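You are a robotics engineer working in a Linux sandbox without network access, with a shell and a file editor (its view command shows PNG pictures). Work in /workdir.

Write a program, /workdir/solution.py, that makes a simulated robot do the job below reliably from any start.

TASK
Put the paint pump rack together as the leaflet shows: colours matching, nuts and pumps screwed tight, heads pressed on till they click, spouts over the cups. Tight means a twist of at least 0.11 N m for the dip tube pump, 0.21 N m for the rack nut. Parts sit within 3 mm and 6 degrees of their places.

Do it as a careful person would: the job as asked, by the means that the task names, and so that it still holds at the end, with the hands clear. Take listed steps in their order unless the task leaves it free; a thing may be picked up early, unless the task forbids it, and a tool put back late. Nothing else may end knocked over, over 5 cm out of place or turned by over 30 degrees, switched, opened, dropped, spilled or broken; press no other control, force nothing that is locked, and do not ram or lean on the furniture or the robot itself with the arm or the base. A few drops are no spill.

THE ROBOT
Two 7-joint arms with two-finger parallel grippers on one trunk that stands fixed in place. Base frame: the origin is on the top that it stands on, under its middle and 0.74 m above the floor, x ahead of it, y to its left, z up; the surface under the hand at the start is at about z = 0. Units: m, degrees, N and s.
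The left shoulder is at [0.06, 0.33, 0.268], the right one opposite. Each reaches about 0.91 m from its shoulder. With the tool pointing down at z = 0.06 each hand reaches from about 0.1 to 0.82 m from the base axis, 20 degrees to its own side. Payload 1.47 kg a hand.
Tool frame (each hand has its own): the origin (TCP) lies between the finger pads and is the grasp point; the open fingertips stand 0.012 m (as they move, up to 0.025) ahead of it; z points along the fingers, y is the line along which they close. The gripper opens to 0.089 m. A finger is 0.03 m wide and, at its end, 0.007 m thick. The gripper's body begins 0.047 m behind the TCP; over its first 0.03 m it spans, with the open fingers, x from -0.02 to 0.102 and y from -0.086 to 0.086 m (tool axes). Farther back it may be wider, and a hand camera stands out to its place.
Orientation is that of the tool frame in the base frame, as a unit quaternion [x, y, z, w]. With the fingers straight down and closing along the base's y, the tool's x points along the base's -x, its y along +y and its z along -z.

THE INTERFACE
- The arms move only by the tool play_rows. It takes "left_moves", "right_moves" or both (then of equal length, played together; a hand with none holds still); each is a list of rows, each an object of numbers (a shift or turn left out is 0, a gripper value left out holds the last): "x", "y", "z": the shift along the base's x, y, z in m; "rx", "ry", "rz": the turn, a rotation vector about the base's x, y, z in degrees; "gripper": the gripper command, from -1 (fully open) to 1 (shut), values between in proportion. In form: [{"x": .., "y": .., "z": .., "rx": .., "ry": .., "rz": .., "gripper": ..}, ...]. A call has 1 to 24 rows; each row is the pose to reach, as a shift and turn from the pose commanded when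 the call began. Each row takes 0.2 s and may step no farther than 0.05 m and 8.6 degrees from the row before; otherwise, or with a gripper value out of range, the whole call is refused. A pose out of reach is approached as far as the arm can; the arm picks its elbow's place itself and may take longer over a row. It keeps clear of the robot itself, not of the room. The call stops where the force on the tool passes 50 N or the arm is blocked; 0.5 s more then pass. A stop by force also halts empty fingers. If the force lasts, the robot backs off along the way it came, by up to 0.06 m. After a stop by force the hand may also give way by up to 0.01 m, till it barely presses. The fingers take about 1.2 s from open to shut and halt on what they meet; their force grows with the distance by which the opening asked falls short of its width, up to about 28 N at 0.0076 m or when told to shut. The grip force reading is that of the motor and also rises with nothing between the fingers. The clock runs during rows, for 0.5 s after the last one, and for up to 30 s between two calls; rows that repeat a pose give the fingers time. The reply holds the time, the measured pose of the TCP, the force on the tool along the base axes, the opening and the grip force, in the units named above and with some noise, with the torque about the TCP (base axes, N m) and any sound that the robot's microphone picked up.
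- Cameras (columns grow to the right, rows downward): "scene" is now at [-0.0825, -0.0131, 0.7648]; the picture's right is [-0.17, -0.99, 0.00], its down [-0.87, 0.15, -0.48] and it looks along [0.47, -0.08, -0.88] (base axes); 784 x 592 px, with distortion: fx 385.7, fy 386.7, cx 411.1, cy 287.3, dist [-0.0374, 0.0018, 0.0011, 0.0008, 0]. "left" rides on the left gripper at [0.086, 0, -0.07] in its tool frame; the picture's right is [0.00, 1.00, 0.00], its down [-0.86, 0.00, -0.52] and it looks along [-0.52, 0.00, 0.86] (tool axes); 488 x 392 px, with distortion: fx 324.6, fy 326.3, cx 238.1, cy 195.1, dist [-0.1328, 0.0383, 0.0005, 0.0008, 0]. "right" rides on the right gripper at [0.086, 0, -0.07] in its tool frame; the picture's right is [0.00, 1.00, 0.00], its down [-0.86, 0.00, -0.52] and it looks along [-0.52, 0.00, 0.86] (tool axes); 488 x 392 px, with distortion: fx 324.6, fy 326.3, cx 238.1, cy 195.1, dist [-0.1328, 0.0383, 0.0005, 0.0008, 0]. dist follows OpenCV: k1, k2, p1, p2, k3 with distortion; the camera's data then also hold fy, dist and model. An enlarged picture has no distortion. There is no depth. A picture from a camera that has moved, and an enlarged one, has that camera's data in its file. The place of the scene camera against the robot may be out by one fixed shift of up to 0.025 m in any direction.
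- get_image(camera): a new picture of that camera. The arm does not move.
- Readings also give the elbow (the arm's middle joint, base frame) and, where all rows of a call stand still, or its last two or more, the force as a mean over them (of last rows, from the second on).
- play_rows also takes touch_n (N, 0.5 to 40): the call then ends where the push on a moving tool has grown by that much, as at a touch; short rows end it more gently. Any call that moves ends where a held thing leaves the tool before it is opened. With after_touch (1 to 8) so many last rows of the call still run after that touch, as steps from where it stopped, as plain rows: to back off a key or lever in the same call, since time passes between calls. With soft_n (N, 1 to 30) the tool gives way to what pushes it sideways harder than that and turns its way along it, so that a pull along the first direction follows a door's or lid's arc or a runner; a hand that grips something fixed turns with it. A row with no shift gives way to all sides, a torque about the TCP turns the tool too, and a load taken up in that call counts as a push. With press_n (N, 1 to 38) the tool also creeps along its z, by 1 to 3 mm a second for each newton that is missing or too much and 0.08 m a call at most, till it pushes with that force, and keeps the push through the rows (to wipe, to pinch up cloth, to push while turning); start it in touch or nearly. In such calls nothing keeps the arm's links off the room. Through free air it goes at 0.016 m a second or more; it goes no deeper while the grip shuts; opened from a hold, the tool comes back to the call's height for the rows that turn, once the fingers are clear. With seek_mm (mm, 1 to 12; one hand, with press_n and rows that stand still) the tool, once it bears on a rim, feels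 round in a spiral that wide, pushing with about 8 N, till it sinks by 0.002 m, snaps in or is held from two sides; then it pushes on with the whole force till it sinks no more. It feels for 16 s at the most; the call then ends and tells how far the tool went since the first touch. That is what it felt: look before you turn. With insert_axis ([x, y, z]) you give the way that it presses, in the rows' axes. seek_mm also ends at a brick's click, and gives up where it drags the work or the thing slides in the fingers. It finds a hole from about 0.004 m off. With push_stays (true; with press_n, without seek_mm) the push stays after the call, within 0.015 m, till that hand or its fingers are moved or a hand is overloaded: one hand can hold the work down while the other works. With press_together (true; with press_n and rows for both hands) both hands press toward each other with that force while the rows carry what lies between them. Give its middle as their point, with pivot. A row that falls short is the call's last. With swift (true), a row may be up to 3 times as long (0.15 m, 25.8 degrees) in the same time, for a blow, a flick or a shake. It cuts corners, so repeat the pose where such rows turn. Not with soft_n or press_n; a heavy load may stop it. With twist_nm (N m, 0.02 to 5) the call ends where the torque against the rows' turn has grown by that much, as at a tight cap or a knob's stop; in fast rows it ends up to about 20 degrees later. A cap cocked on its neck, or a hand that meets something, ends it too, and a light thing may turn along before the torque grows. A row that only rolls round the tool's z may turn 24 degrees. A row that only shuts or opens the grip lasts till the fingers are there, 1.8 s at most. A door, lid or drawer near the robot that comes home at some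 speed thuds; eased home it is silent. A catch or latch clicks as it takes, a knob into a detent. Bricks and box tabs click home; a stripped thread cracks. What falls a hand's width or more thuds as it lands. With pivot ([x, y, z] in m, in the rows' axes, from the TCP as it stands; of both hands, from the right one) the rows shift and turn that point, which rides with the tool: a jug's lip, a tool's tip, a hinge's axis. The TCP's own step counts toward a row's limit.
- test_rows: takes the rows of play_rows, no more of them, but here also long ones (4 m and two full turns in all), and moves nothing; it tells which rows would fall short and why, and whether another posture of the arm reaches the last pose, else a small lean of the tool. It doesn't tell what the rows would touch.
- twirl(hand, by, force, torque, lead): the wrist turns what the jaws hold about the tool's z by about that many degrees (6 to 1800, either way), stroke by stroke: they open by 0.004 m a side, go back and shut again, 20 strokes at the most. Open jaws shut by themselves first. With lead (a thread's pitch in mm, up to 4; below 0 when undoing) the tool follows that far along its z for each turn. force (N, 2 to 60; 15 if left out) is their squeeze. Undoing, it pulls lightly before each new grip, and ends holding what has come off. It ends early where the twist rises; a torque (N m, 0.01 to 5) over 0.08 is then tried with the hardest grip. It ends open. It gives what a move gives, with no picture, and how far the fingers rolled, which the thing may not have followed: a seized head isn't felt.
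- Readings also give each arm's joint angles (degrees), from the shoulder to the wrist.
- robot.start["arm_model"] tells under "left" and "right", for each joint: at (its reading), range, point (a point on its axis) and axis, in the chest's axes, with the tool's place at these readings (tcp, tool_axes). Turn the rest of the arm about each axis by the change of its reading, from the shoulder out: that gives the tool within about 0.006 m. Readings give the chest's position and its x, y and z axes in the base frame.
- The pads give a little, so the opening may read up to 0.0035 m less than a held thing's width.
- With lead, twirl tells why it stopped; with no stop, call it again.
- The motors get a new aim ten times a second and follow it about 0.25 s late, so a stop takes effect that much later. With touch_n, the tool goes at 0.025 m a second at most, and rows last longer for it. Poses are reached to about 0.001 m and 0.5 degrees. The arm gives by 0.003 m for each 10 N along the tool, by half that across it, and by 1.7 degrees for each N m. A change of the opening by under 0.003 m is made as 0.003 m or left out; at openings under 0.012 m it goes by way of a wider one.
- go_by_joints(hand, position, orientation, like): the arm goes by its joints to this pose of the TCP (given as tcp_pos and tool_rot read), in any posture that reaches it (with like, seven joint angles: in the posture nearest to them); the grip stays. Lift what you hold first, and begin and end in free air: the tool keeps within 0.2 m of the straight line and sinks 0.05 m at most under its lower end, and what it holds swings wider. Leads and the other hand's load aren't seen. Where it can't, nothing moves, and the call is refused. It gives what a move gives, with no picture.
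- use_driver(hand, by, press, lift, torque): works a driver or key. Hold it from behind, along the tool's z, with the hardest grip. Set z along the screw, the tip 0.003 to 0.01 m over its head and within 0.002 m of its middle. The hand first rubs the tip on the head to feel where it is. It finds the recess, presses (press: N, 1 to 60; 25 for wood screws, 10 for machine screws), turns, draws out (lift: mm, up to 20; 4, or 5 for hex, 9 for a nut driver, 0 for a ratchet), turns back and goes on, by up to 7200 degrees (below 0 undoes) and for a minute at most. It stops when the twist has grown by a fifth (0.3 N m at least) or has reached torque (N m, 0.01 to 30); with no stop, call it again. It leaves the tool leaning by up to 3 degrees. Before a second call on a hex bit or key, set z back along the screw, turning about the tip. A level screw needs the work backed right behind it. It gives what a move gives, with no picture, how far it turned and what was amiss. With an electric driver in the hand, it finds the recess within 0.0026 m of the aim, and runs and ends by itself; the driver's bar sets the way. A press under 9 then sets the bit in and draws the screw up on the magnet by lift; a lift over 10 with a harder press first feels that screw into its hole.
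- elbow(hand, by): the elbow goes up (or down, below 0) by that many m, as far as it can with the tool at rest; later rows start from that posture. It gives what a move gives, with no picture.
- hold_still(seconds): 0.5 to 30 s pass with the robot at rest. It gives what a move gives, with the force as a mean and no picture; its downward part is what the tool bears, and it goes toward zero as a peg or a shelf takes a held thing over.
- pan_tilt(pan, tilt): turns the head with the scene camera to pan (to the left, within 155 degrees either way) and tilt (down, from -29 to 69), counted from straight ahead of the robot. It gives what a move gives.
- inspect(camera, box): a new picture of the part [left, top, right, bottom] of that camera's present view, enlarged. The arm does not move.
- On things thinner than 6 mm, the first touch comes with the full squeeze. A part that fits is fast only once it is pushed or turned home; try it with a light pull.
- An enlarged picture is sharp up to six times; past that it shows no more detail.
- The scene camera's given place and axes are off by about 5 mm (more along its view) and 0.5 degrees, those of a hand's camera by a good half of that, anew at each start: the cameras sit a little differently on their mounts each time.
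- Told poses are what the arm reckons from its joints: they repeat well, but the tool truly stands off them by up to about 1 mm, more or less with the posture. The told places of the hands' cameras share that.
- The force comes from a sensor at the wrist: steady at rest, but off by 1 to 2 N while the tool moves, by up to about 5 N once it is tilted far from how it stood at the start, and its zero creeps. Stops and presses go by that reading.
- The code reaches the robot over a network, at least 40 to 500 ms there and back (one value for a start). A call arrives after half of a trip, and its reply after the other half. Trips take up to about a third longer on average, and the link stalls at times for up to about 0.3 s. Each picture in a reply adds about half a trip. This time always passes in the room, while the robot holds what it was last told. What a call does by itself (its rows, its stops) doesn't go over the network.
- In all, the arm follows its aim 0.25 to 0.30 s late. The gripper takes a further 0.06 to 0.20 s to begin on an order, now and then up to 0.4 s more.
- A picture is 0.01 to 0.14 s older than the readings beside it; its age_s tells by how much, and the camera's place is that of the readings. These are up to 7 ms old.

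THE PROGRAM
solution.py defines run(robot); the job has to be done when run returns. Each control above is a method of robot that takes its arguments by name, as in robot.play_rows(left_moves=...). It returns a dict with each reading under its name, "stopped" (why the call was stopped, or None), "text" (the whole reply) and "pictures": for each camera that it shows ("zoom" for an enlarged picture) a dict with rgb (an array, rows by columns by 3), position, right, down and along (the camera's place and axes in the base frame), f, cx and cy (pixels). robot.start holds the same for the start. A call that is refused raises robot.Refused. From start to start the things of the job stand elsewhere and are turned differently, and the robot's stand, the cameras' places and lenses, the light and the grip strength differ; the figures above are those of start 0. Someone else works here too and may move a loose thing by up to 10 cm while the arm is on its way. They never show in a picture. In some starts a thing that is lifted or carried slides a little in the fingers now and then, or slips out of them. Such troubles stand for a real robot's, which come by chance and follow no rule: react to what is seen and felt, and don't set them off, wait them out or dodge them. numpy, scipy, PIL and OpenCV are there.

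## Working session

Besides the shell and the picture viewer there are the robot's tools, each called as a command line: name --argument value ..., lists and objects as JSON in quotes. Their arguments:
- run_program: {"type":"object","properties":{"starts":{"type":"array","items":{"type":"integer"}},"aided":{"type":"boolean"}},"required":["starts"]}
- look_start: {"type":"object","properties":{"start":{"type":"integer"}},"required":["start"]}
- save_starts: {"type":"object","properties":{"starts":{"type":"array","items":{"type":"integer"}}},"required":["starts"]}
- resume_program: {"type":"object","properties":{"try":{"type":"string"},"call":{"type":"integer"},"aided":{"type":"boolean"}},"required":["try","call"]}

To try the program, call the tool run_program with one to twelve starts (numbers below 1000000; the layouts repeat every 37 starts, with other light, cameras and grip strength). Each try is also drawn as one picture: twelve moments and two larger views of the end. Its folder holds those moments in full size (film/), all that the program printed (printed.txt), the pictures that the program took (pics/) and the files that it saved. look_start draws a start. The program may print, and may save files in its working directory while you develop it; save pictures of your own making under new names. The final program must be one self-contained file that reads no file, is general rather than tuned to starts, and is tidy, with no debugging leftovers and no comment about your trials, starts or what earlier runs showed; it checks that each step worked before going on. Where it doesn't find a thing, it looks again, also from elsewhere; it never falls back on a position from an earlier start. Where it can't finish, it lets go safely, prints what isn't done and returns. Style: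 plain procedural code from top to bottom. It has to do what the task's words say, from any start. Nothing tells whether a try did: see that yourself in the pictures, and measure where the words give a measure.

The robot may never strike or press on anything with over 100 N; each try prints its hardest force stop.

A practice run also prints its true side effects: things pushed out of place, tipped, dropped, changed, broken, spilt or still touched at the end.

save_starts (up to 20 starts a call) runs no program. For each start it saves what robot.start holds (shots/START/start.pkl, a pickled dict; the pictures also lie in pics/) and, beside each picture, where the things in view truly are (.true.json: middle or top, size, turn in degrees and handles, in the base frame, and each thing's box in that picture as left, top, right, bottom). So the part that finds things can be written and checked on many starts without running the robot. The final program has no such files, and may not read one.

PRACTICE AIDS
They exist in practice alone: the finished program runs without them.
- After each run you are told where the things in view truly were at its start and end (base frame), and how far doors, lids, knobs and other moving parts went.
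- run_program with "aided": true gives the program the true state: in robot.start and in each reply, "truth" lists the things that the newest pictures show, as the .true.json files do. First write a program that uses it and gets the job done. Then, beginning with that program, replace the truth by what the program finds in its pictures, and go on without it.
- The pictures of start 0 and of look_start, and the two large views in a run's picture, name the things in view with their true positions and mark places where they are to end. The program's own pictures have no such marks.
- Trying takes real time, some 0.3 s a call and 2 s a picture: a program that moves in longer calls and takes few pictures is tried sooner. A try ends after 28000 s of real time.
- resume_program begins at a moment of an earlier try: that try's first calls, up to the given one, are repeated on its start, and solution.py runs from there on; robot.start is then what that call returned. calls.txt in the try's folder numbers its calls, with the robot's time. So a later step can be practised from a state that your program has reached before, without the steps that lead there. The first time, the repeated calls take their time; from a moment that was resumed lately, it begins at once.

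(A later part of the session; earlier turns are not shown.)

```bash
cd /workdir && ls . src w runs && cat src/10_head.py src/20_shapes.py src/25_looks.py
```

```text
.:
pics
runs
shots
solution.py
src
start0
w

runs:
003_start0
004_start0
005_start0
006_start0
007_start0
008_start0
009_start12
010_start0
011_start0
011_start21
012_start0
013_start0
014_start21
014_start3
014_start33
015_start116
015_start156
015_start201
015_start246
015_start287
015_start325
015_start364
015_start38
015_start78

src:
10_head.py
20_shapes.py
25_looks.py
30_arm.py
40_motion.py
50_camera.py
60_see.py
70_find.py

w:
__pycache__
aid.py
bias.py
build.py
cams0.pkl
cams1.pkl
dev.py
ed.py
geo.py
m.png
m2.png
meas0.pkl
montage.py
off.py
p1.py
sheet.py
sol.py
t1.py
t2.py
t3.py
t4.py
top0.png
top1.png
top2.png
top3.png
"""Puts the paint pump rack together: bottles, neck plate, nuts, pumps, cups, heads.

Poses are 4 x 4 matrices in the base frame, lengths are in metres and angles in degrees.
Every thing is found by laying its outline over pictures, and every move is checked against
a model of the things, the room and the robot before it is made.
"""
import functools
import itertools

import cv2
import numpy as np
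from scipy.spatial.transform import Rotation

X, Y, Z = np.eye(3)
HANDS = ("left", "right")
OTHER = {"left": "right", "right": "left"}
MIRROR = {"left": -1, "right": 1}
COLOURS = ("red", "yellow", "blue")
FULL_OPEN = 0.0888
PARKED = np.array([90.0, -12, 0, 28, 0, 0, 0])

ROBOT = {}   # the link to the robot, its last reading, arm models and camera corrections
THINGS = {}  # name -> kind, colour and pose of every thing that has been found
HELD = {}    # hand -> name of the thing that it holds, and that thing's pose in the tool frame


class Trouble(Exception):
    """A step did not go as planned."""


# ---------------------------------------------------------------- geometry

def dot(a, b):
    return np.einsum("...i,...i", a, b)


def length(v):
    return np.sqrt(dot(v, v))


def unit(v):
    return v / np.maximum(length(v), 1e-12)[..., None]


def shift(x=0.0, y=0.0, z=0.0):
    x, y, z = np.broadcast_arrays(x, y, z)
    pose = np.tile(np.eye(4), x.shape + (1, 1))
    pose[..., :3, 3] = np.stack([x, y, z], -1)
    return pose


def turn(axis, degrees):
    angle = np.radians(np.asarray(degrees, float))[..., None, None]
    k = np.cross(np.eye(3), axis)
    pose = np.tile(np.eye(4), angle.shape[:-2] + (1, 1))
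    pose[..., :3, :3] += np.sin(angle) * k + (1 - np.cos(angle)) * (k @ k)
    return pose


def place_of(pose):
    return pose[..., :3, 3]


def moved(pose, by):
    by = np.asarray(by, float)
    return shift(by[..., 0], by[..., 1], by[..., 2]) @ pose


def rotated(pose, vectors):
    return vectors @ np.swapaxes(pose[..., :3, :3], -1, -2)


def carried(pose, points):
    return rotated(pose, points) + pose[..., None, :3, 3]


def twisted(pose, by, rotation_vector):
    """The pose shifted, and turned about its own origin; both are given in base axes."""
    result = moved(pose, by)
    result[:3, :3] = Rotation.from_rotvec(rotation_vector).as_matrix() @ pose[:3, :3]
    return result


def difference(target, pose):
    """The shift, and the turn as a rotation vector in degrees, that lead to the target."""
    spin = Rotation.from_matrix(target[:3, :3] @ pose[:3, :3].T).as_rotvec(degrees=True)
    return place_of(target) - place_of(pose), spin


def distance(a, b):
    return length(place_of(a) - place_of(b))


def angle_between(a, b):
    return np.degrees(np.arccos(np.clip(dot(unit(a), unit(b)), -1, 1)))


def heading(vector):
    return np.degrees(np.arctan2(vector[..., 1], vector[..., 0]))


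def combinations(*values):
    """All combinations of the values, as one flat array for each argument."""
    return [grid.ravel() for grid in np.meshgrid(*values, indexing="ij")]


# ---------------------------------------------------------------- shapes
# A solid is a pose, half sizes and the radius by which its edges along z are rounded.

def block(x, y, z, rounding=0.0):
    low, high = np.sort([x, y, z]).T
    return shift(*(low + high) / 2), (high - low) / 2, rounding


def rod(radius, z, x=0.0, y=0.0):
    return block((x - radius, x + radius), (y - radius, y + radius), z, radius)


def placed(pose, solids):
    return [(pose @ at, half, rounding) for at, half, rounding in solids]


def both(half):
    return -half, half


# The rack's origin lies on the table under its middle pocket, with the cup rings toward -x.
POCKET_Y = {"red": 0.085, "yellow": 0.0, "blue": -0.085}
POST_Y = (0.15, -0.15)
RING_X = -0.058
BASE_TOP, POCKET_FLOOR, POCKET_TOP, RING_TOP = 0.0138, 0.017, 0.0346, 0.022
POST_TOP, PLATE_TOP, STUD_TOP = 0.114, 0.122, 0.131
BOTTLE_HEIGHT = 0.122
NECK_TOP = POCKET_FLOOR + BOTTLE_HEIGHT
TUBE_LENGTH, COLLAR_TOP, STEM_TOP = 0.091, 0.0215, 0.0485
STAND_TOP, STAND_HOLES = 0.107, (-0.065, 0, 0.065)
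LEAFLET_LEAN = 30.0

# Things stand on their origin. A pump's origin is the middle of its collar's lower rim,
# a head's spout points along x, and the leaflet's origin is the middle of its lower edge.
SOLIDS = {
    "rack": [block((-0.090, 0.042), both(0.17), (0, BASE_TOP))]
    + [block(both(0.031), (y - 0.031, y + 0.031), (0, POCKET_TOP)) for y in POCKET_Y.values()]
    + [rod(0.021, (0, RING_TOP), RING_X, y) for y in POCKET_Y.values()]
    + [rod(0.008, (0, POST_TOP), 0, y) for y in POST_Y]
    + [rod(0.004, (POST_TOP, STUD_TOP), 0, y) for y in POST_Y],
    "bottle": [block(both(0.026), both(0.026), (0, 0.094), 0.005),
               rod(0.0135, (0.094, BOTTLE_HEIGHT))],
    "plate": [block(both(0.0235), both(0.168), (0, 0.008))],
    "nut": [rod(0.011, (0, 0.006)), rod(0.0155, (0.006, 0.020))],
    "pump": [rod(0.019, (0, COLLAR_TOP)), rod(0.008, (-0.028, 0.028)),
             rod(0.0045, (0.028, STEM_TOP)), rod(0.003, (-TUBE_LENGTH, -0.028))],
    "cup": [rod(0.0175, (0, 0.02)), rod(0.020, (0.02, 0.04))],
    "head": [rod(0.013, (0, 0.02)), rod(0.015, (0.02, 0.027)),
             block((0.012, 0.057), both(0.004), (0.015, 0.023)), rod(0.005, (0.008, 0.02), 0.056)],
    "stand": [block(both(0.041), both(0.11), (0, 0.012)),
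              block(both(0.025), both(0.11), (0.098, STAND_TOP)),
              block(both(0.025), both(0.11), (0.045, 0.052)),
              block(both(0.025), (0.1, 0.11), (0, STAND_TOP)),
              block(both(0.025), (-0.11, -0.1), (0, STAND_TOP))],
    "leaflet": placed(turn(Y, LEAFLET_LEAN), [block((-0.004, 0.06), both(0.212), (0, 0.303))]),
}
MAST = [rod(0.048, (0, 0.09)), block((-0.11, 0.075), both(0.036), (0.085, 0.125))] + placed(
    shift(z=0.11) @ turn(Y, -15.5), [rod(0.024, (0, 0.62))]) + [
    block((-0.2, -0.03), both(0.08), (0.68, 0.85))]
TABLE = [block(both(2.0), both(2.0), (-0.5, 0))]


def balls_in(solid, radius):
    """Balls (x, y, z, radius) that line a solid from within."""
    at, half, rounding = solid
    radius = min(radius, half.min())
    inner = half - radius
    counts = np.ceil(2 * inner / max(1.3 * radius, 0.0075) - 1e-6).astype(int) + 1
    points = np.stack(combinations(*map(np.linspace, -inner, inner, counts)), -1)
    points = points[(np.abs(points) >= inner - 1e-9).any(1)]
    if rounding > radius:
        core = np.clip(points[:, :2], rounding - half[:2], half[:2] - rounding)
        out = points[:, :2] - core
        points[:, :2] = core + unit(out) * np.minimum(length(out), rounding - radius)[:, None]
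    return np.c_[carried(at, points), np.full(len(points), radius)]


def ball_row(start, end, radius, count):
    points = np.moveaxis(np.linspace(start, end, count), 0, -2)
    return np.concatenate([points, np.full(points.shape[:-1] + (1,), radius)], -1)


def balls_at(pose, balls):
    points = carried(pose, balls[:, :3])
    return np.concatenate([points, np.broadcast_to(balls[:, 3:], points.shape[:-1] + (1,))], -1)


@functools.cache
def thing_balls(kind):
    return np.concatenate([balls_in(solid, 0.012) for solid in SOLIDS[kind]])


def fingertip(opening):
    """How far the fingertips stand ahead of the TCP; they swing on links."""
    return np.sqrt(0.055 ** 2 - (opening / 2 - 0.0089) ** 2) - 0.030


def hand_balls(opening):
    """The gripper and its camera, in the tool frame."""
    y, tip = opening / 2, fingertip(opening)
    knuckle = (0, y + 0.044, tip - 0.067)
    finger = np.concatenate([
        balls_in(block(both(0.015), (y, y + 0.007), (tip - 0.037, tip)), 0.0005),
        balls_in(block(both(0.009), (y + 0.007, y + 0.014), (tip - 0.040, tip - 0.009)), 0.003),
        balls_in(block(both(0.016), (y + 0.001, y + 0.018), (tip - 0.050, tip - 0.034)), 0.008),
        ball_row((0, y + 0.014, tip - 0.042), knuckle, 0.008, 5),
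        ball_row(knuckle, (0, 0.045, -0.078), 0.008, 4)])
    return np.concatenate([
        finger, finger * (1, -1, 1, 1),
        balls_in(block((-0.024, 0.031), both(0.053), (-0.085, -0.046)), 0.014),
        balls_in(block(both(0.038), both(0.05), (-0.165, -0.075)), 0.028),
        balls_in(block((-0.058, -0.028), both(0.017), (-0.122, -0.078)), 0.011),
        balls_in(block((0.072, 0.108), both(0.017), (-0.098, -0.061)), 0.012),
        ball_row((0.04, 0, -0.117), (0.072, 0, -0.094), 0.008, 4),
        [(0, 0.042, -0.16, 0.012)]])


# ---------------------------------------------------------------- looks
# An outline is a table of points on edges. An edge shows where just one of its two faces is
# turned to the eye; its tint says how its inner side differs in colour from its outer one.
# An edge with a radius stands for the flank of a round body, and lies on that body's axis.

TINTS = {"any": (0, 0, 0), "light": (0.58, 0.58, 0.58), "dark": (-0.58, -0.58, -0.58),
         "red": (0.8, -0.4, -0.4), "yellow": (0.4, 0.4, -0.8), "blue": (-0.6, -0.2, 0.8),
         "wood": (0.7, 0, -0.7)}
NONE = np.zeros(3)


def edge_rows(points, tangents, face, other, out, tint, radius=0.0, slope=0.0):
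    columns = np.broadcast_arrays(points, tangents, face, other, out, TINTS[tint])
    return np.column_stack([*columns, radius * np.ones(len(points)), np.full(len(points), slope)])


def ring(radius, z, tint, role="mark", x=0.0, y=0.0, count=24):
    """A circle round z: a mark on a top face, or the rim or the foot of a round body."""
    out = rotated(turn(Z, (np.arange(count) + 0.5) * 360 / count), X[None])[:, 0]
    face, other = {"mark": (Z, NONE), "rim": (Z, out), "foot": (-Z, out)}[role]
    return edge_rows((x, y, z) + radius * out, np.cross(Z, out), face, other, out, tint)


def flanks(start, end, radii, tint, count=6):
    start, end = np.array(start, float), np.array(end, float)
    slope = (radii[1] - radii[0]) / length(end - start)
    return np.concatenate([
        edge_rows(np.linspace(start, end, count), unit(end - start), Z + X, -Z - X, NONE, tint,
                  side * np.linspace(*radii, count), slope) for side in (1, -1)])


def box_edges(solid, tint, spacing, marks=()):
    """A block's outline; the edges round the faces named in marks show as printed lines."""
    at, half, rounding = solid
    rows = []
    for a, b in itertools.combinations([*np.eye(3), *-np.eye(3)], 2):
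        tangent = np.cross(a, b)
        if not tangent.any():
            continue
        span = np.abs(tangent) @ half
        steps = np.linspace(-0.8, 0.8, max(round(2 * span / spacing), 2))[:, None] * span
        radius = rounding * abs(tangent[2])
        points = carried(at, (a + b) * (half - radius) + steps * tangent)
        marked = [face for face in marks if max(face @ a, face @ b) > 0]
        if marks and not marked:
            continue
        faces = (marked[0], NONE, a + b - marked[0]) if marked else (a, b, a + b)
        rows.append(edge_rows(points, *rotated(at, np.array([tangent, *faces])), tint, radius))
    return np.concatenate(rows)


def patch(tint, x, y, z, normal=NONE):
    """Points at which a thing shows a colour; without a normal they show from all sides."""
    return tint, np.stack(combinations(x, y, z), -1), normal


@functools.cache
def looks_of(kind, colour):
    """A thing's outline and its patches of colour."""
    if kind == "rack":
        edges = [box_edges(block((-0.089, 0.041), both(0.1692), (0, BASE_TOP)), "dark", 0.02)]
        patches = [patch("dark", (-0.07, -0.03, 0.02), (-0.13, -0.042, 0.042, 0.13), BASE_TOP, Z)]
        for tint, y in POCKET_Y.items():
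            pocket = box_edges(block(both(0.0311), (y - 0.0311, y + 0.0311),
                                     (BASE_TOP, POCKET_TOP)), tint, 0.01)
            edges += [pocket[pocket[:, 2] > BASE_TOP + 0.002],
                      ring(0.0208, RING_TOP, "light", "rim", RING_X, y, 20)]
            patches += [patch(tint, both(0.029), (y - 0.015, y + 0.015), POCKET_TOP - 0.002),
                        patch(tint, both(0.015), (y - 0.029, y + 0.029), POCKET_TOP - 0.002)]
        edges += [flanks((0, y, 0.05), (0, y, 0.108), (0.008, 0.008), "any") for y in POST_Y]
    elif kind == "bottle":
        label = (0.022, 0.078)
        edges = [ring(0.0128, BOTTLE_HEIGHT, "light", "rim"), ring(0.0108, BOTTLE_HEIGHT, "dark"),
                 box_edges(block(both(0.026), both(0.018), label), colour, 0.012, (X, -X)),
                 box_edges(block(both(0.018), both(0.026), label), colour, 0.012, (Y, -Y))]
        body = box_edges(block(both(0.026), both(0.026), (0, 0.094), 0.005), "any", 0.012)
        edges.append(body[body[:, 2] < 0.09])
        patches = [patch(colour, *np.where(side[:2, None], 0.026 * side[:2, None], both(0.014)),
                         (0.028, 0.045, 0.072), side) for side in (X, -X, Y, -Y)]
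    elif kind == "plate":
        sides = box_edges(SOLIDS["plate"][0], "any", 0.012)
        edges = [box_edges(SOLIDS["plate"][0], "any", 0.012, (Z,)), sides[sides[:, 2] < 0.001]]
        edges += [ring(0.015, 0.008, "any", y=y, count=16) for y in POCKET_Y.values()]
        edges += [ring(0.0045, 0.008, "any", y=y, count=10) for y in POST_Y]
        patches = []
    elif kind == "nut":
        edges = [ring(0.006, 0.02, "yellow"), ring(0.0148, 0.019, "dark", "rim", count=20),
                 ring(0.0148, 0.0065, "dark", "foot", count=12),
                 flanks(0.008 * Z, 0.017 * Z, (0.0152, 0.0152), "dark", 3)]
        patches = [patch("dark", both(0.0075), both(0.0075), 0.02, Z)]
    elif kind == "pump":
        edges = [flanks(0.002 * Z, 0.014 * Z, (0.019, 0.019), colour),
                 ring(0.0183, 0, colour, "foot", count=16),
                 ring(0.0168, COLLAR_TOP - 0.001, colour, "rim", count=16),
                 flanks(-0.019 * Z, -0.004 * Z, (0.008, 0.008), "light", 4),
                 flanks(-0.029 * Z, -0.022 * Z, (0.0038, 0.007), "light", 2),
                 flanks(-0.088 * Z, -0.033 * Z, (0.0027, 0.0027), "light", 10),
                 flanks(0.03 * Z, 0.045 * Z, (0.0045, 0.0045), "light", 4),
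                 ring(0.0035, STEM_TOP - 0.0003, "light", "rim", count=6),
                 ring(0.002, -TUBE_LENGTH, "light", "foot", count=4)]
        patches = [patch(colour, both(0.01), both(0.01), (0.007, 0.014))]
    elif kind == "cup":
        edges = [ring(0.0197, 0.04, "light", "rim"), ring(0.0188, 0.04, "dark"),
                 flanks(0.006 * Z, 0.035 * Z, (0.0157, 0.0192), "any", 4),
                 ring(0.015, 0, "any", "foot", count=12)]
        patches = []
    elif kind == "head":
        edges = [ring(0.0147, 0.0252, colour, "rim"), ring(0.0129, 0, colour, "foot", count=16),
                 flanks(0.002 * Z, 0.013 * Z, (0.0129, 0.0129), colour, 3),
                 flanks((0.02, 0, 0.0193), (0.049, 0, 0.0193), (0.0039, 0.0039), colour, 8)]
        patches = [patch(colour, both(0.007), both(0.007), 0.025),
                   patch(colour, (0.025, 0.035, 0.045, 0.052), 0, 0.0193)]
    elif kind == "stand":
        edges = [box_edges(SOLIDS["stand"][0], "wood", 0.02),
                 box_edges(SOLIDS["stand"][1], "any", 0.015, (Z,))]
        edges += [ring(0.009, STAND_TOP, "any", y=y, count=10) for y in STAND_HOLES]
        patches = [patch("wood", both(0.017), np.linspace(-0.1, 0.1, 6), STAND_TOP, Z)]
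    else:
        sheet = placed(turn(Y, LEAFLET_LEAN), [block((0, 0.001), both(0.21), (0.002, 0.299))])
        edges, patches = [box_edges(sheet[0], "light", 0.015, (-X,))], []
    return np.concatenate(edges), patches


def outline(rows, eye):
    """The outline's points as seen from the eye, their outward normals, and which of them show."""
    points, tangent, face, other, out = (rows[:, i:i + 3] for i in range(0, 15, 3))
    radius, slope = rows[:, 18:19], rows[:, 19:]
    sight = eye[..., None, :] - points
    along = dot(sight, tangent)[..., None]
    square = sight - along * tangent
    far = np.maximum(length(square), 1e-6)[..., None]
    side = np.cross(tangent, square / far)
    side *= np.sign(dot(side, out)[..., None] + 1e-6 * radius)
    lean = np.clip((np.abs(radius) + slope * along) / far, -1, 1)
    normals = lean * square / far + np.sqrt(1 - lean ** 2) * side
    sight = unit(sight)
    shows = np.where(other.any(1), (dot(sight, face) > 0) != (dot(sight, other) > 0),
                     dot(sight, face) > 0.2) & (np.abs(lean[..., 0]) < 0.8)
    return points + np.abs(radius) * normals, unit(normals - slope * tangent), shows
```

```bash
cd /workdir && cat src/30_arm.py src/40_motion.py src/50_camera.py
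```

```text
# ---------------------------------------------------------------- kinematics and clearance

def forward(hand, joints):
    """Tool poses, and points on and directions of the joint axes, for rows of joint angles."""
    model = ROBOT["arms"][hand]
    frame = np.tile(ROBOT["chest"], joints.shape[:-1] + (1, 1))
    points, axes = [], []
    for i in range(7):
        point, axis = np.array(model["point"][i]), unit(np.array(model["axis"][i]))
        points.append(frame[..., :3, :3] @ point + place_of(frame))
        axes.append(frame[..., :3, :3] @ axis)
        step = turn(axis, joints[..., i] - model["at"][i])
        step[..., :3, 3] = point - step[..., :3, :3] @ point
        frame = frame @ step
    tool = shift(*model["tcp"])
    tool[:3, :3] = Rotation.from_matrix(np.transpose(model["tool_axes"])).as_matrix()
    return frame @ tool, np.stack(points, -2), np.stack(axes, -2)


def joint_room(hand, joints):
    low, high = np.transpose(ROBOT["arms"][hand]["range"])
    return np.minimum(joints - low, high - joints)


def inverse(hand, poses, joints, rounds, relax=0.0):
    """Joint angles near the given ones that reach the poses, and whether they do reach them.
    With relax, the spare freedom is used to bring the elbow upright."""
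    low, high = np.transpose(ROBOT["arms"][hand]["range"])
    for i in range(rounds + 1):
        tool, points, axes = forward(hand, joints)
        spin = Rotation.from_matrix(poses[:, :3, :3] @ np.swapaxes(tool[:, :3, :3], 1, 2))
        error = np.c_[place_of(poses) - place_of(tool), 0.3 * spin.as_rotvec()]
        if i == rounds:
            return joints, length(error) < 0.001
        lever = np.cross(axes, place_of(tool)[:, None] - points)
        slopes = np.concatenate([lever, 0.3 * axes], 2)
        jacobian = np.swapaxes(slopes, 1, 2)
        wish = -np.radians(joints) * (0, 0, 1, 0, 0.2, 0, 0) * relax * (i < rounds - 6)
        rest = error[..., None] - jacobian @ wish[..., None]
        step = slopes @ np.linalg.solve(jacobian @ slopes + 2e-4 * np.eye(6), rest)
        step = np.degrees(step[..., 0] + wish)
        step /= np.maximum(1, np.abs(step).max(1, keepdims=True) / 30)
        joints = np.clip(joints + step, low + 4, high - 4)


def foot_of(hand):
    return carried(ROBOT["chest"], np.array(ROBOT["arms"][hand]["point"][:1]))[0] * (1, 1, 0)


def arm_balls(hand, joints):
    """The arm's links as two sets of balls: shoulder and upper arm, and all beyond."""
    tool, points, axes = forward(hand, joints)
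    shoulder, elbow, wrist, flange = (points[..., i, :] for i in (1, 3, 4, 6))
    side2, side4, side6 = (MIRROR[hand] * axes[..., i, :] for i in (1, 3, 5))
    up = unit(points[..., 2, :] - shoulder)
    ahead = axes[..., 4, :] * np.sign(dot(axes[..., 4, :], wrist - elbow))[..., None]
    bend = flange - 0.097 * tool[..., :3, 2]
    upper = [ball_row(shoulder - 0.01 * side2, shoulder + 0.08 * side2, 0.05, 3),
             ball_row(shoulder + 0.08 * side2 + 0.05 * up,
                      shoulder + 0.075 * side2 + 0.1 * up, 0.05, 2),
             ball_row(shoulder + 0.1 * up, shoulder + 0.24 * up, 0.046, 4)]
    lower = [ball_row(elbow + 0.025 * side4, elbow - 0.055 * side4, 0.046, 3),
             ball_row(wrist - 0.26 * ahead - 0.055 * side4, wrist - 0.26 * ahead, 0.044, 2),
             ball_row(wrist - 0.21 * ahead, wrist - 0.13 * ahead, 0.044, 3),
             ball_row(wrist - 0.1 * ahead - 0.04 * side6, wrist - 0.05 * side6, 0.04, 4),
             ball_row(wrist, bend, 0.043, 3), ball_row(bend, flange, 0.041, 4)]
    return np.concatenate(upper, -2), np.concatenate(lower, -2)


def solids_gap(balls, solids, enough=0.05):
    """The least gap between each set of balls and the solids, counted up to enough."""
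    flat = balls.reshape(-1, 4).astype(np.float32)
    gaps = np.full(len(flat), enough, np.float32)
    reach = enough + flat[:, 3].max()
    low, high = flat[:, :3].min(0) - reach, flat[:, :3].max(0) + reach
    for at, half, rounding in solids:
        extent = np.abs(at[:3, :3]) @ half
        if (place_of(at) - extent > high).any() or (place_of(at) + extent < low).any():
            continue
        frame = np.linalg.inv(at).astype(np.float32)
        x, y, z = np.abs(frame[:3, :3] @ flat[:, :3].T + frame[:3, 3:]) - np.float32(half)[:, None]
        near = np.flatnonzero(np.maximum(np.maximum(x, y), z) < reach)
        x, y, z = x[near] + rounding, y[near] + rounding, z[near]
        out = np.hypot(np.maximum(x, 0), np.maximum(y, 0)) + np.minimum(np.maximum(x, y), 0)
        out -= rounding
        gap = np.hypot(np.maximum(out, 0), np.maximum(z, 0)) + np.minimum(np.maximum(out, z), 0)
        gaps[near] = np.minimum(gaps[near], gap - flat[near, 3])
    return gaps.reshape(balls.shape[:-1]).min(-1)


def balls_gap(a, b):
    squares = (dot(a[..., :3], a[..., :3])[..., :, None] + dot(b[..., :3], b[..., :3])[..., None, :]
               - 2 * a[..., :3] @ np.swapaxes(b[..., :3], -1, -2))
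    gaps = np.sqrt(np.maximum(squares, 0)) - a[..., :, None, 3] - b[..., None, :, 3]
    return gaps.min((-1, -2))


def thing_solids(without=()):
    held = [name for name, _ in HELD.values()]
    return [solid for name, thing in THINGS.items() if name not in (*without, *held)
            for solid in placed(thing["pose"], SOLIDS[thing["kind"]])]


def feet_solids():
    return [solid for x, y, _ in map(foot_of, HANDS) for solid in (
        rod(0.064, (0, 0.012), x, y), rod(0.049, (0, 0.32), x, y),
        block((x - 0.11, x), (y - 0.03, y + 0.03), (0, 0.06)))]


def robot_solids():
    """The parts of the robot that never move."""
    return MAST + feet_solids()


def room_solids():
    """The board behind the work and the wall on its left, as near as they may be.
    Till the table has been looked over, all room in which things may stand counts as filled."""
    x, y = place_of(THINGS["rack"]["pose"])[:2] if "rack" in THINGS else (0.36, -0.3)
    wall = max(y + 0.69, foot_of("left")[1] + 0.16, ROBOT["leftmost"])
    solids = [block((x + 0.36, 2), both(2.0), (0, 2)), block(both(2.0), (wall, 2), (0, 2))]
    if not ROBOT["surveyed"]:
        solids += [block(both(2.0), both(2.0), (-1, 0.16))] + placed(
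            shift(x + 0.07) @ turn(Y, LEAFLET_LEAN), [block((0, 0.2), both(2.0), (0, 0.31))])
    return solids


def arm_solids(hand, joints):
    """An arm and its gripper, as something to keep away from."""
    gripper = np.array([(0, 0, -0.03, 0.09), (0, 0, -0.12, 0.07), (0.08, 0, -0.08, 0.04)])
    balls = np.concatenate([*arm_balls(hand, joints), balls_at(forward(hand, joints)[0], gripper)])
    return [rod(r + 0.005, (z - r, z + r), x, y) for x, y, z, r in balls]


def obstacles(hand, without=()):
    """What a hand has to keep away from while the other one is parked."""
    return thing_solids(without) + robot_solids() + room_solids() + arm_solids(OTHER[hand], PARKED)


def tool_balls(hand):
    """The gripper as it is now and what it holds, in the tool frame."""
    balls = hand_balls(opening_of(hand))
    if hand in HELD:
        name, hold = HELD[hand]
        balls = np.r_[balls, balls_at(hold, thing_balls(THINGS[name]["kind"]))]
    return balls


def robot_balls(hand, joints):
    return np.concatenate([*arm_balls(hand, joints),
                           balls_at(forward(hand, joints)[0], tool_balls(hand))], -2)


def arm_gap(hand, joints, solids):
    """The gap from the arm's links to the solids, and from its upper part to its own hand."""
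    upper, lower = arm_balls(hand, joints)
    gripper = balls_at(forward(hand, joints)[0], hand_balls(0.05)[::3])
    return np.minimum.reduce([
        solids_gap(lower, solids + TABLE), solids_gap(upper, room_solids()[:2] + MAST),
        balls_gap(upper, np.concatenate([lower[..., -7:, :], gripper], -2))])


def postures(hand, paths, solids):
    """For each path of tool poses: the best joint angles along it, and their cost.
    The cost is infinite where the arm cannot follow the path."""
    count, stages = paths.shape[:2]
    azimuth = MIRROR[hand] * heading(place_of(paths[:, 0]) - foot_of(hand))
    starts = np.array([(0, 0, 0, 115, roll, bend, spin) for spin in (-120, 0, 120)
                       for roll, bend in ((0, 60), (80, 60), (-80, 60), (0, -30))], float)
    if (paths[:, 0, 2, 2] < -0.9).all():
        starts = starts[::4]
    joints = np.tile(starts, (count, 1))
    joints[:, 0] = np.repeat(azimuth, len(starts))
    paths = np.repeat(paths, len(starts), 0)
    joints, reached = inverse(hand, paths[:, 0], joints, 28, relax=0.4)
    rows, steps = np.flatnonzero(reached), [joints[reached]]
    costs, found = np.full(len(paths), np.inf), np.zeros((len(paths), stages, 7))
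    if len(rows):
        fine = np.ones(len(rows), bool)
        for i in range(1, stages):
            joints, reached = inverse(hand, paths[rows, i], steps[-1], 5)
            fine &= reached & (np.abs(joints - steps[-1]).max(1) < 45)
            steps.append(joints)
        joints = np.stack(steps, 1)
        gap = arm_gap(hand, joints, solids).min(1)
        room = joint_room(hand, joints).min(1)
        room[:, 3] = np.minimum(room[:, 3] + 8, joints[..., 3].min(1) - 20)
        cost = (np.abs(joints[:, 0]) @ (0, 0.003, 0.01, 0, 0.004, 0, 0.001)
                + np.maximum(1 - room / 25, 0).max(1) * 2 + np.maximum(1 - gap / 0.035, 0) * 3)
        costs[rows] = np.where(fine & (gap > 0.006), cost, np.inf)
        found[rows] = joints
    best = costs.reshape(count, -1).argmin(1) + np.arange(count) * len(starts)
    return found[best], costs[best]


# ---------------------------------------------------------------- moving

def command(name, **arguments):
    reply = getattr(ROBOT["link"], name)(**arguments)
    if "left_tcp_pos" in reply:
        ROBOT["reading"] = reply
    return reply


def tool_of(hand):
    pose = shift(*ROBOT["reading"][hand + "_tcp_pos"])
    pose[:3, :3] = Rotation.from_quat(ROBOT["reading"][hand + "_tool_rot"]).as_matrix()
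    return pose


def joints_of(hand):
    return np.array(ROBOT["reading"][hand + "_joint angles"])


def opening_of(hand):
    return ROBOT["reading"][hand + "_width"]


def play(hand, rows, **options):
    return command("play_rows", **{hand + "_moves": rows}, **options)


def set_opening(hand, opening):
    play(hand, [{"gripper": float(np.clip(1 - 2 * opening / FULL_OPEN, -1, 1))}])


def slide(hand, target, step=0.03, **options):
    """Moves the tool along a straight line, and tells whether something stopped it."""
    by, spin = difference(target, tool_of(hand))
    count = int(np.clip(np.ceil(max(length(by) / step, length(spin) / 6)), 1, 24))
    rows = [dict(zip(("x", "y", "z", "rx", "ry", "rz"), (np.r_[by, spin] * i / count).tolist()))
            for i in range(1, count + 1)]
    return bool(play(hand, rows, **options)["stopped"])


def settle(hand, target, step=0.03):
    """Moves the tool through free air till it stands exactly at the target."""
    for _ in range(3):
        by, spin = difference(target, tool_of(hand))
        if length(by) < 0.0003 and length(spin) < 0.2:
            return
        slide(hand, target, step)
    if distance(target, tool_of(hand)) > 0.002:
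        raise Trouble(f"the {hand} hand falls short of its aim")


def rise(hand, height, step=0.03):
    slide(hand, moved(tool_of(hand), height * Z), step)


def way_cost(hand, start, end, solids):
    """What it costs to go straight from one posture to another; tight ways cost much."""
    joints = np.linspace(start, end, int(np.abs(end - start).max() / 3) + 4)
    tools = forward(hand, joints)[0]
    gaps = np.minimum(arm_gap(hand, joints, solids),
                      solids_gap(balls_at(tools, tool_balls(hand)), solids + TABLE))
    if gaps.min() < min(0.012, gaps[0] - 0.002, gaps[-1] - 0.002):
        return np.inf
    travelled = distance(tools[1:], tools[:-1]).sum()
    tightness = np.mean(np.maximum(1 - gaps / 0.05, 0) ** 2)
    return 0.25 + np.abs(end - start).max() / 200 + travelled * (0.5 + 60 * tightness)


def find_way(hand, goal):
    """The postures by way of which the arm gets to the goal posture."""
    solids = (thing_solids() + robot_solids() + room_solids()
              + arm_solids(OTHER[hand], joints_of(OTHER[hand])))
    ends = np.array([joints_of(hand), goal])
    twice = np.r_[ends, ends]
    higher = moved(forward(hand, twice)[0], np.outer([0.1, 0.1, 0.2, 0.2], Z))
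    higher, reached = inverse(hand, higher, twice, 12)
    aloft = [(azimuth, -25, 0, bend, 0, 60, spin) for bend in (60, 105)
             for azimuth, spin in (ends[0, ::6], ends[1, ::6], (20, ends[:, 6].mean()))]
    stops = np.concatenate([ends, higher[reached], aloft])
    costs, ways, done = np.r_[0, np.full(len(stops) - 1, np.inf)], {0: []}, []
    while 1 not in done:
        i = min(set(range(len(stops))) - set(done), key=costs.__getitem__)
        if np.isinf(costs[i]):
            raise Trouble(f"the {hand} arm finds no free way")
        done.append(i)
        for j in set(range(len(stops))) - set(done):
            if costs[i] + 0.25 * (1 + (j != 1)) < min(costs[j] + 0.25 * (j != 1), costs[1]):
                cost = costs[i] + way_cost(hand, stops[i], stops[j], solids)
                if cost < costs[j]:
                    costs[j], ways[j] = cost, ways[i] + [stops[j]]
    return ways[1]


def hop(hand, goal, splits=3):
    """Goes by the joints, in parts where the tool would stray far from a straight line."""
    joints = np.linspace(joints_of(hand), goal, 9)
    tools = forward(hand, joints)[0]
    places = place_of(tools)
    stray = length(places - np.linspace(places[0], places[-1], 9)).max()
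    if not splits or (stray < 0.15 and places[:, 2].min() > places[::8, 2].min() - 0.03):
        try:
            reply = command("go_by_joints", hand=hand, position=places[-1].tolist(),
                            orientation=Rotation.from_matrix(tools[-1, :3, :3]).as_quat().tolist(),
                            like=goal.tolist())
        except ROBOT["link"].Refused as refusal:
            if not splits:
                raise Trouble(f"the {hand} arm cannot go there: {refusal}") from None
        else:
            if reply["stopped"]:
                raise Trouble(f"the {hand} arm was stopped: {reply['stopped']}")
            return
    hop(hand, joints[4], splits - 1)
    hop(hand, goal, splits - 1)


def travel(hand, goal):
    for joints in find_way(hand, goal):
        hop(hand, joints)


def park(hand):
    """Stands the arm upright over its foot, out of the way of the other one."""
    if np.abs(joints_of(hand) - PARKED)[[1, 3, 5]].max() > 15:
        travel(hand, PARKED)


def bring(hand, joints):
    park(OTHER[hand])
    travel(hand, joints)
# ---------------------------------------------------------------- cameras
# A view holds a picture with its camera's data; camera poses have x right, y down and z along.

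def project(view, points):
    """The pixels at which the points show."""
    local = (points - place_of(view["pose"])) @ view["pose"][:3, :3]
    x, y = np.moveaxis(local[..., :2] / np.maximum(local[..., 2:], 1e-3), -1, 0)
    k1, k2, p1, p2, k3 = view["dist"]
    r2 = np.minimum(x * x + y * y, 2.5)
    scale = 1 + r2 * (k1 + r2 * (k2 + r2 * k3))
    return np.stack([view["cx"] + view["f"] * (x * scale + 2 * p1 * x * y + p2 * (r2 + 2 * x * x)),
                     view["cy"] + view["fy"] * (y * scale + 2 * p2 * x * y + p1 * (r2 + 2 * y * y))],
                    -1)


def camera_pose(picture):
    pose = shift(*picture["position"])
    axes = np.transpose([picture[key] for key in ("right", "down", "along")])
    pose[:3, :3] = Rotation.from_matrix(axes).as_matrix()
    return pose


def as_view(camera, picture):
    tools = {hand: tool_of(hand) for hand in HANDS}
    robot = [part for hand in HANDS for part in (
        balls_at(tools[hand], hand_balls(opening_of(hand))), *arm_balls(hand, joints_of(hand)))]
    robot += [balls_in(solid, 0.03) for solid in MAST[:-1] + feet_solids()]
    told = camera_pose(picture)
    image = picture["rgb"] / ROBOT["white"][camera]
    return {"camera": camera, "image": np.float32(image / np.percentile(image.mean(2), 60)),
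            "told": told, "pose": told @ ROBOT["mounts"][camera], "tools": tools,
            "held": dict(HELD), "robot": np.concatenate(robot),
            "f": picture["f"], "fy": picture.get("fy", picture["f"]), "cx": picture["cx"],
            "cy": picture["cy"], "dist": picture.get("dist", np.zeros(5))}


def pose_in(view, name):
    """Where a thing was when the picture was taken."""
    for hand, (held, hold) in view["held"].items():
        if held == name:
            return view["tools"][hand] @ hold
    return THINGS[name]["pose"]


def picture(camera):
    return as_view(camera, command("get_image", camera=camera)["pictures"][camera])


def enlargement(camera, box):
    return as_view(camera, command("inspect", camera=camera, box=box)["pictures"]["zoom"])


def present_lens(camera):
    """The camera's data as it stands now, without a picture."""
    lens = dict(ROBOT["lenses"][camera])
    if camera in HANDS:
        lens["pose"] = tool_of(camera) @ lens["pose"]
    lens["pose"] = lens["pose"] @ ROBOT["mounts"][camera]
    return lens


def close_up(camera, point, width):
    """An enlarged picture of about that width round the point."""
    lens = present_lens(camera)
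    size = np.array(lens["image"].shape[1::-1])
    share = width * lens["f"] / length(point - place_of(lens["pose"])) / size[0]
    if share > 0.8:
        return picture(camera)
    half = size * max(share, 1 / 6) / 2
    middle = np.clip(project(lens, point), half, size - half)
    return enlargement(camera, np.r_[middle - half, middle + half].astype(int).tolist())


def aim_camera(point, direction, reach, hands=HANDS, without=()):
    """Brings a hand's camera to look at the point from about that direction, and tells whose."""
    tilt, azimuth, roll, scale = combinations((0, 12, 25), range(0, 360, 60), range(0, 360, 30),
                                              (1, 1.3))
    keep = (tilt > 0) | (azimuth == 0)
    tilt, azimuth, roll, scale = tilt[keep], azimuth[keep], roll[keep], scale[keep]
    cameras = (shift(*point) @ turn(Z, heading(direction)) @ turn(Y, angle_between(direction, Z))
               @ turn(Z, azimuth) @ turn(Y, tilt) @ turn(Z, roll - azimuth)
               @ shift(z=reach * scale) @ turn(Y, 180))
    sight = ball_row(point + 0.02 * unit(place_of(cameras) - point), place_of(cameras), 0.006, 24)
    hidden = solids_gap(sight, thing_solids(without) + robot_solids()) < 0
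    best = (np.inf,)
    for hand in hands:
        solids = obstacles(hand)
        tools = cameras @ np.linalg.inv(ROBOT["lenses"][hand]["pose"])
        costs = tilt / 12 + (scale - 1) * 3 + 6 * hidden + np.maximum(tools[:, 2, 2] + 0.6, 0) * 3
        costs[solids_gap(balls_at(tools, tool_balls(hand)), solids + TABLE) < 0.02] = np.inf
        for chosen in np.array_split(np.argsort(costs), 13):
            if costs[chosen[0]] > best[0] - 1:
                break
            joints, strain = postures(hand, tools[chosen, None], solids)
            total = costs[chosen] + strain + np.abs(joints[:, 0] - joints_of(hand)).max(1) / 150
            best = min(best, (total.min(), hand, joints[total.argmin(), 0]), key=lambda b: b[0])
    if np.isinf(best[0]):
        raise Trouble("no camera can be brought to look there")
    bring(*best[1:])
    return best[1]


def wake(robot):
    """Takes in what the robot tells about itself at the start."""
    start = robot.start
    chest = shift(*start["chest position"])
    chest[:3, :3] = Rotation.from_matrix(np.transpose(start["chest axes"])).as_matrix()
    ROBOT.update(link=robot, reading=start, arms=start["arm_model"], chest=chest, lenses={},
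                 mounts={camera: np.eye(4) for camera in (*HANDS, "scene")}, white={},
                 surveyed=False, leftmost=start["left_tcp_pos"][1] + 0.15)
    for camera in ROBOT["mounts"]:
        rgb = start["pictures"][camera]["rgb"].reshape(-1, 3) + 1.0
        rgb = rgb[rgb.sum(1) > np.median(rgb.sum(1))]
        ROBOT["white"][camera] = np.median(rgb / rgb.sum(1, keepdims=True), 0)
        lens = ROBOT["lenses"][camera] = as_view(camera, start["pictures"][camera])
        if camera in HANDS:
            lens["pose"] = np.linalg.inv(tool_of(camera)) @ lens["pose"]
```

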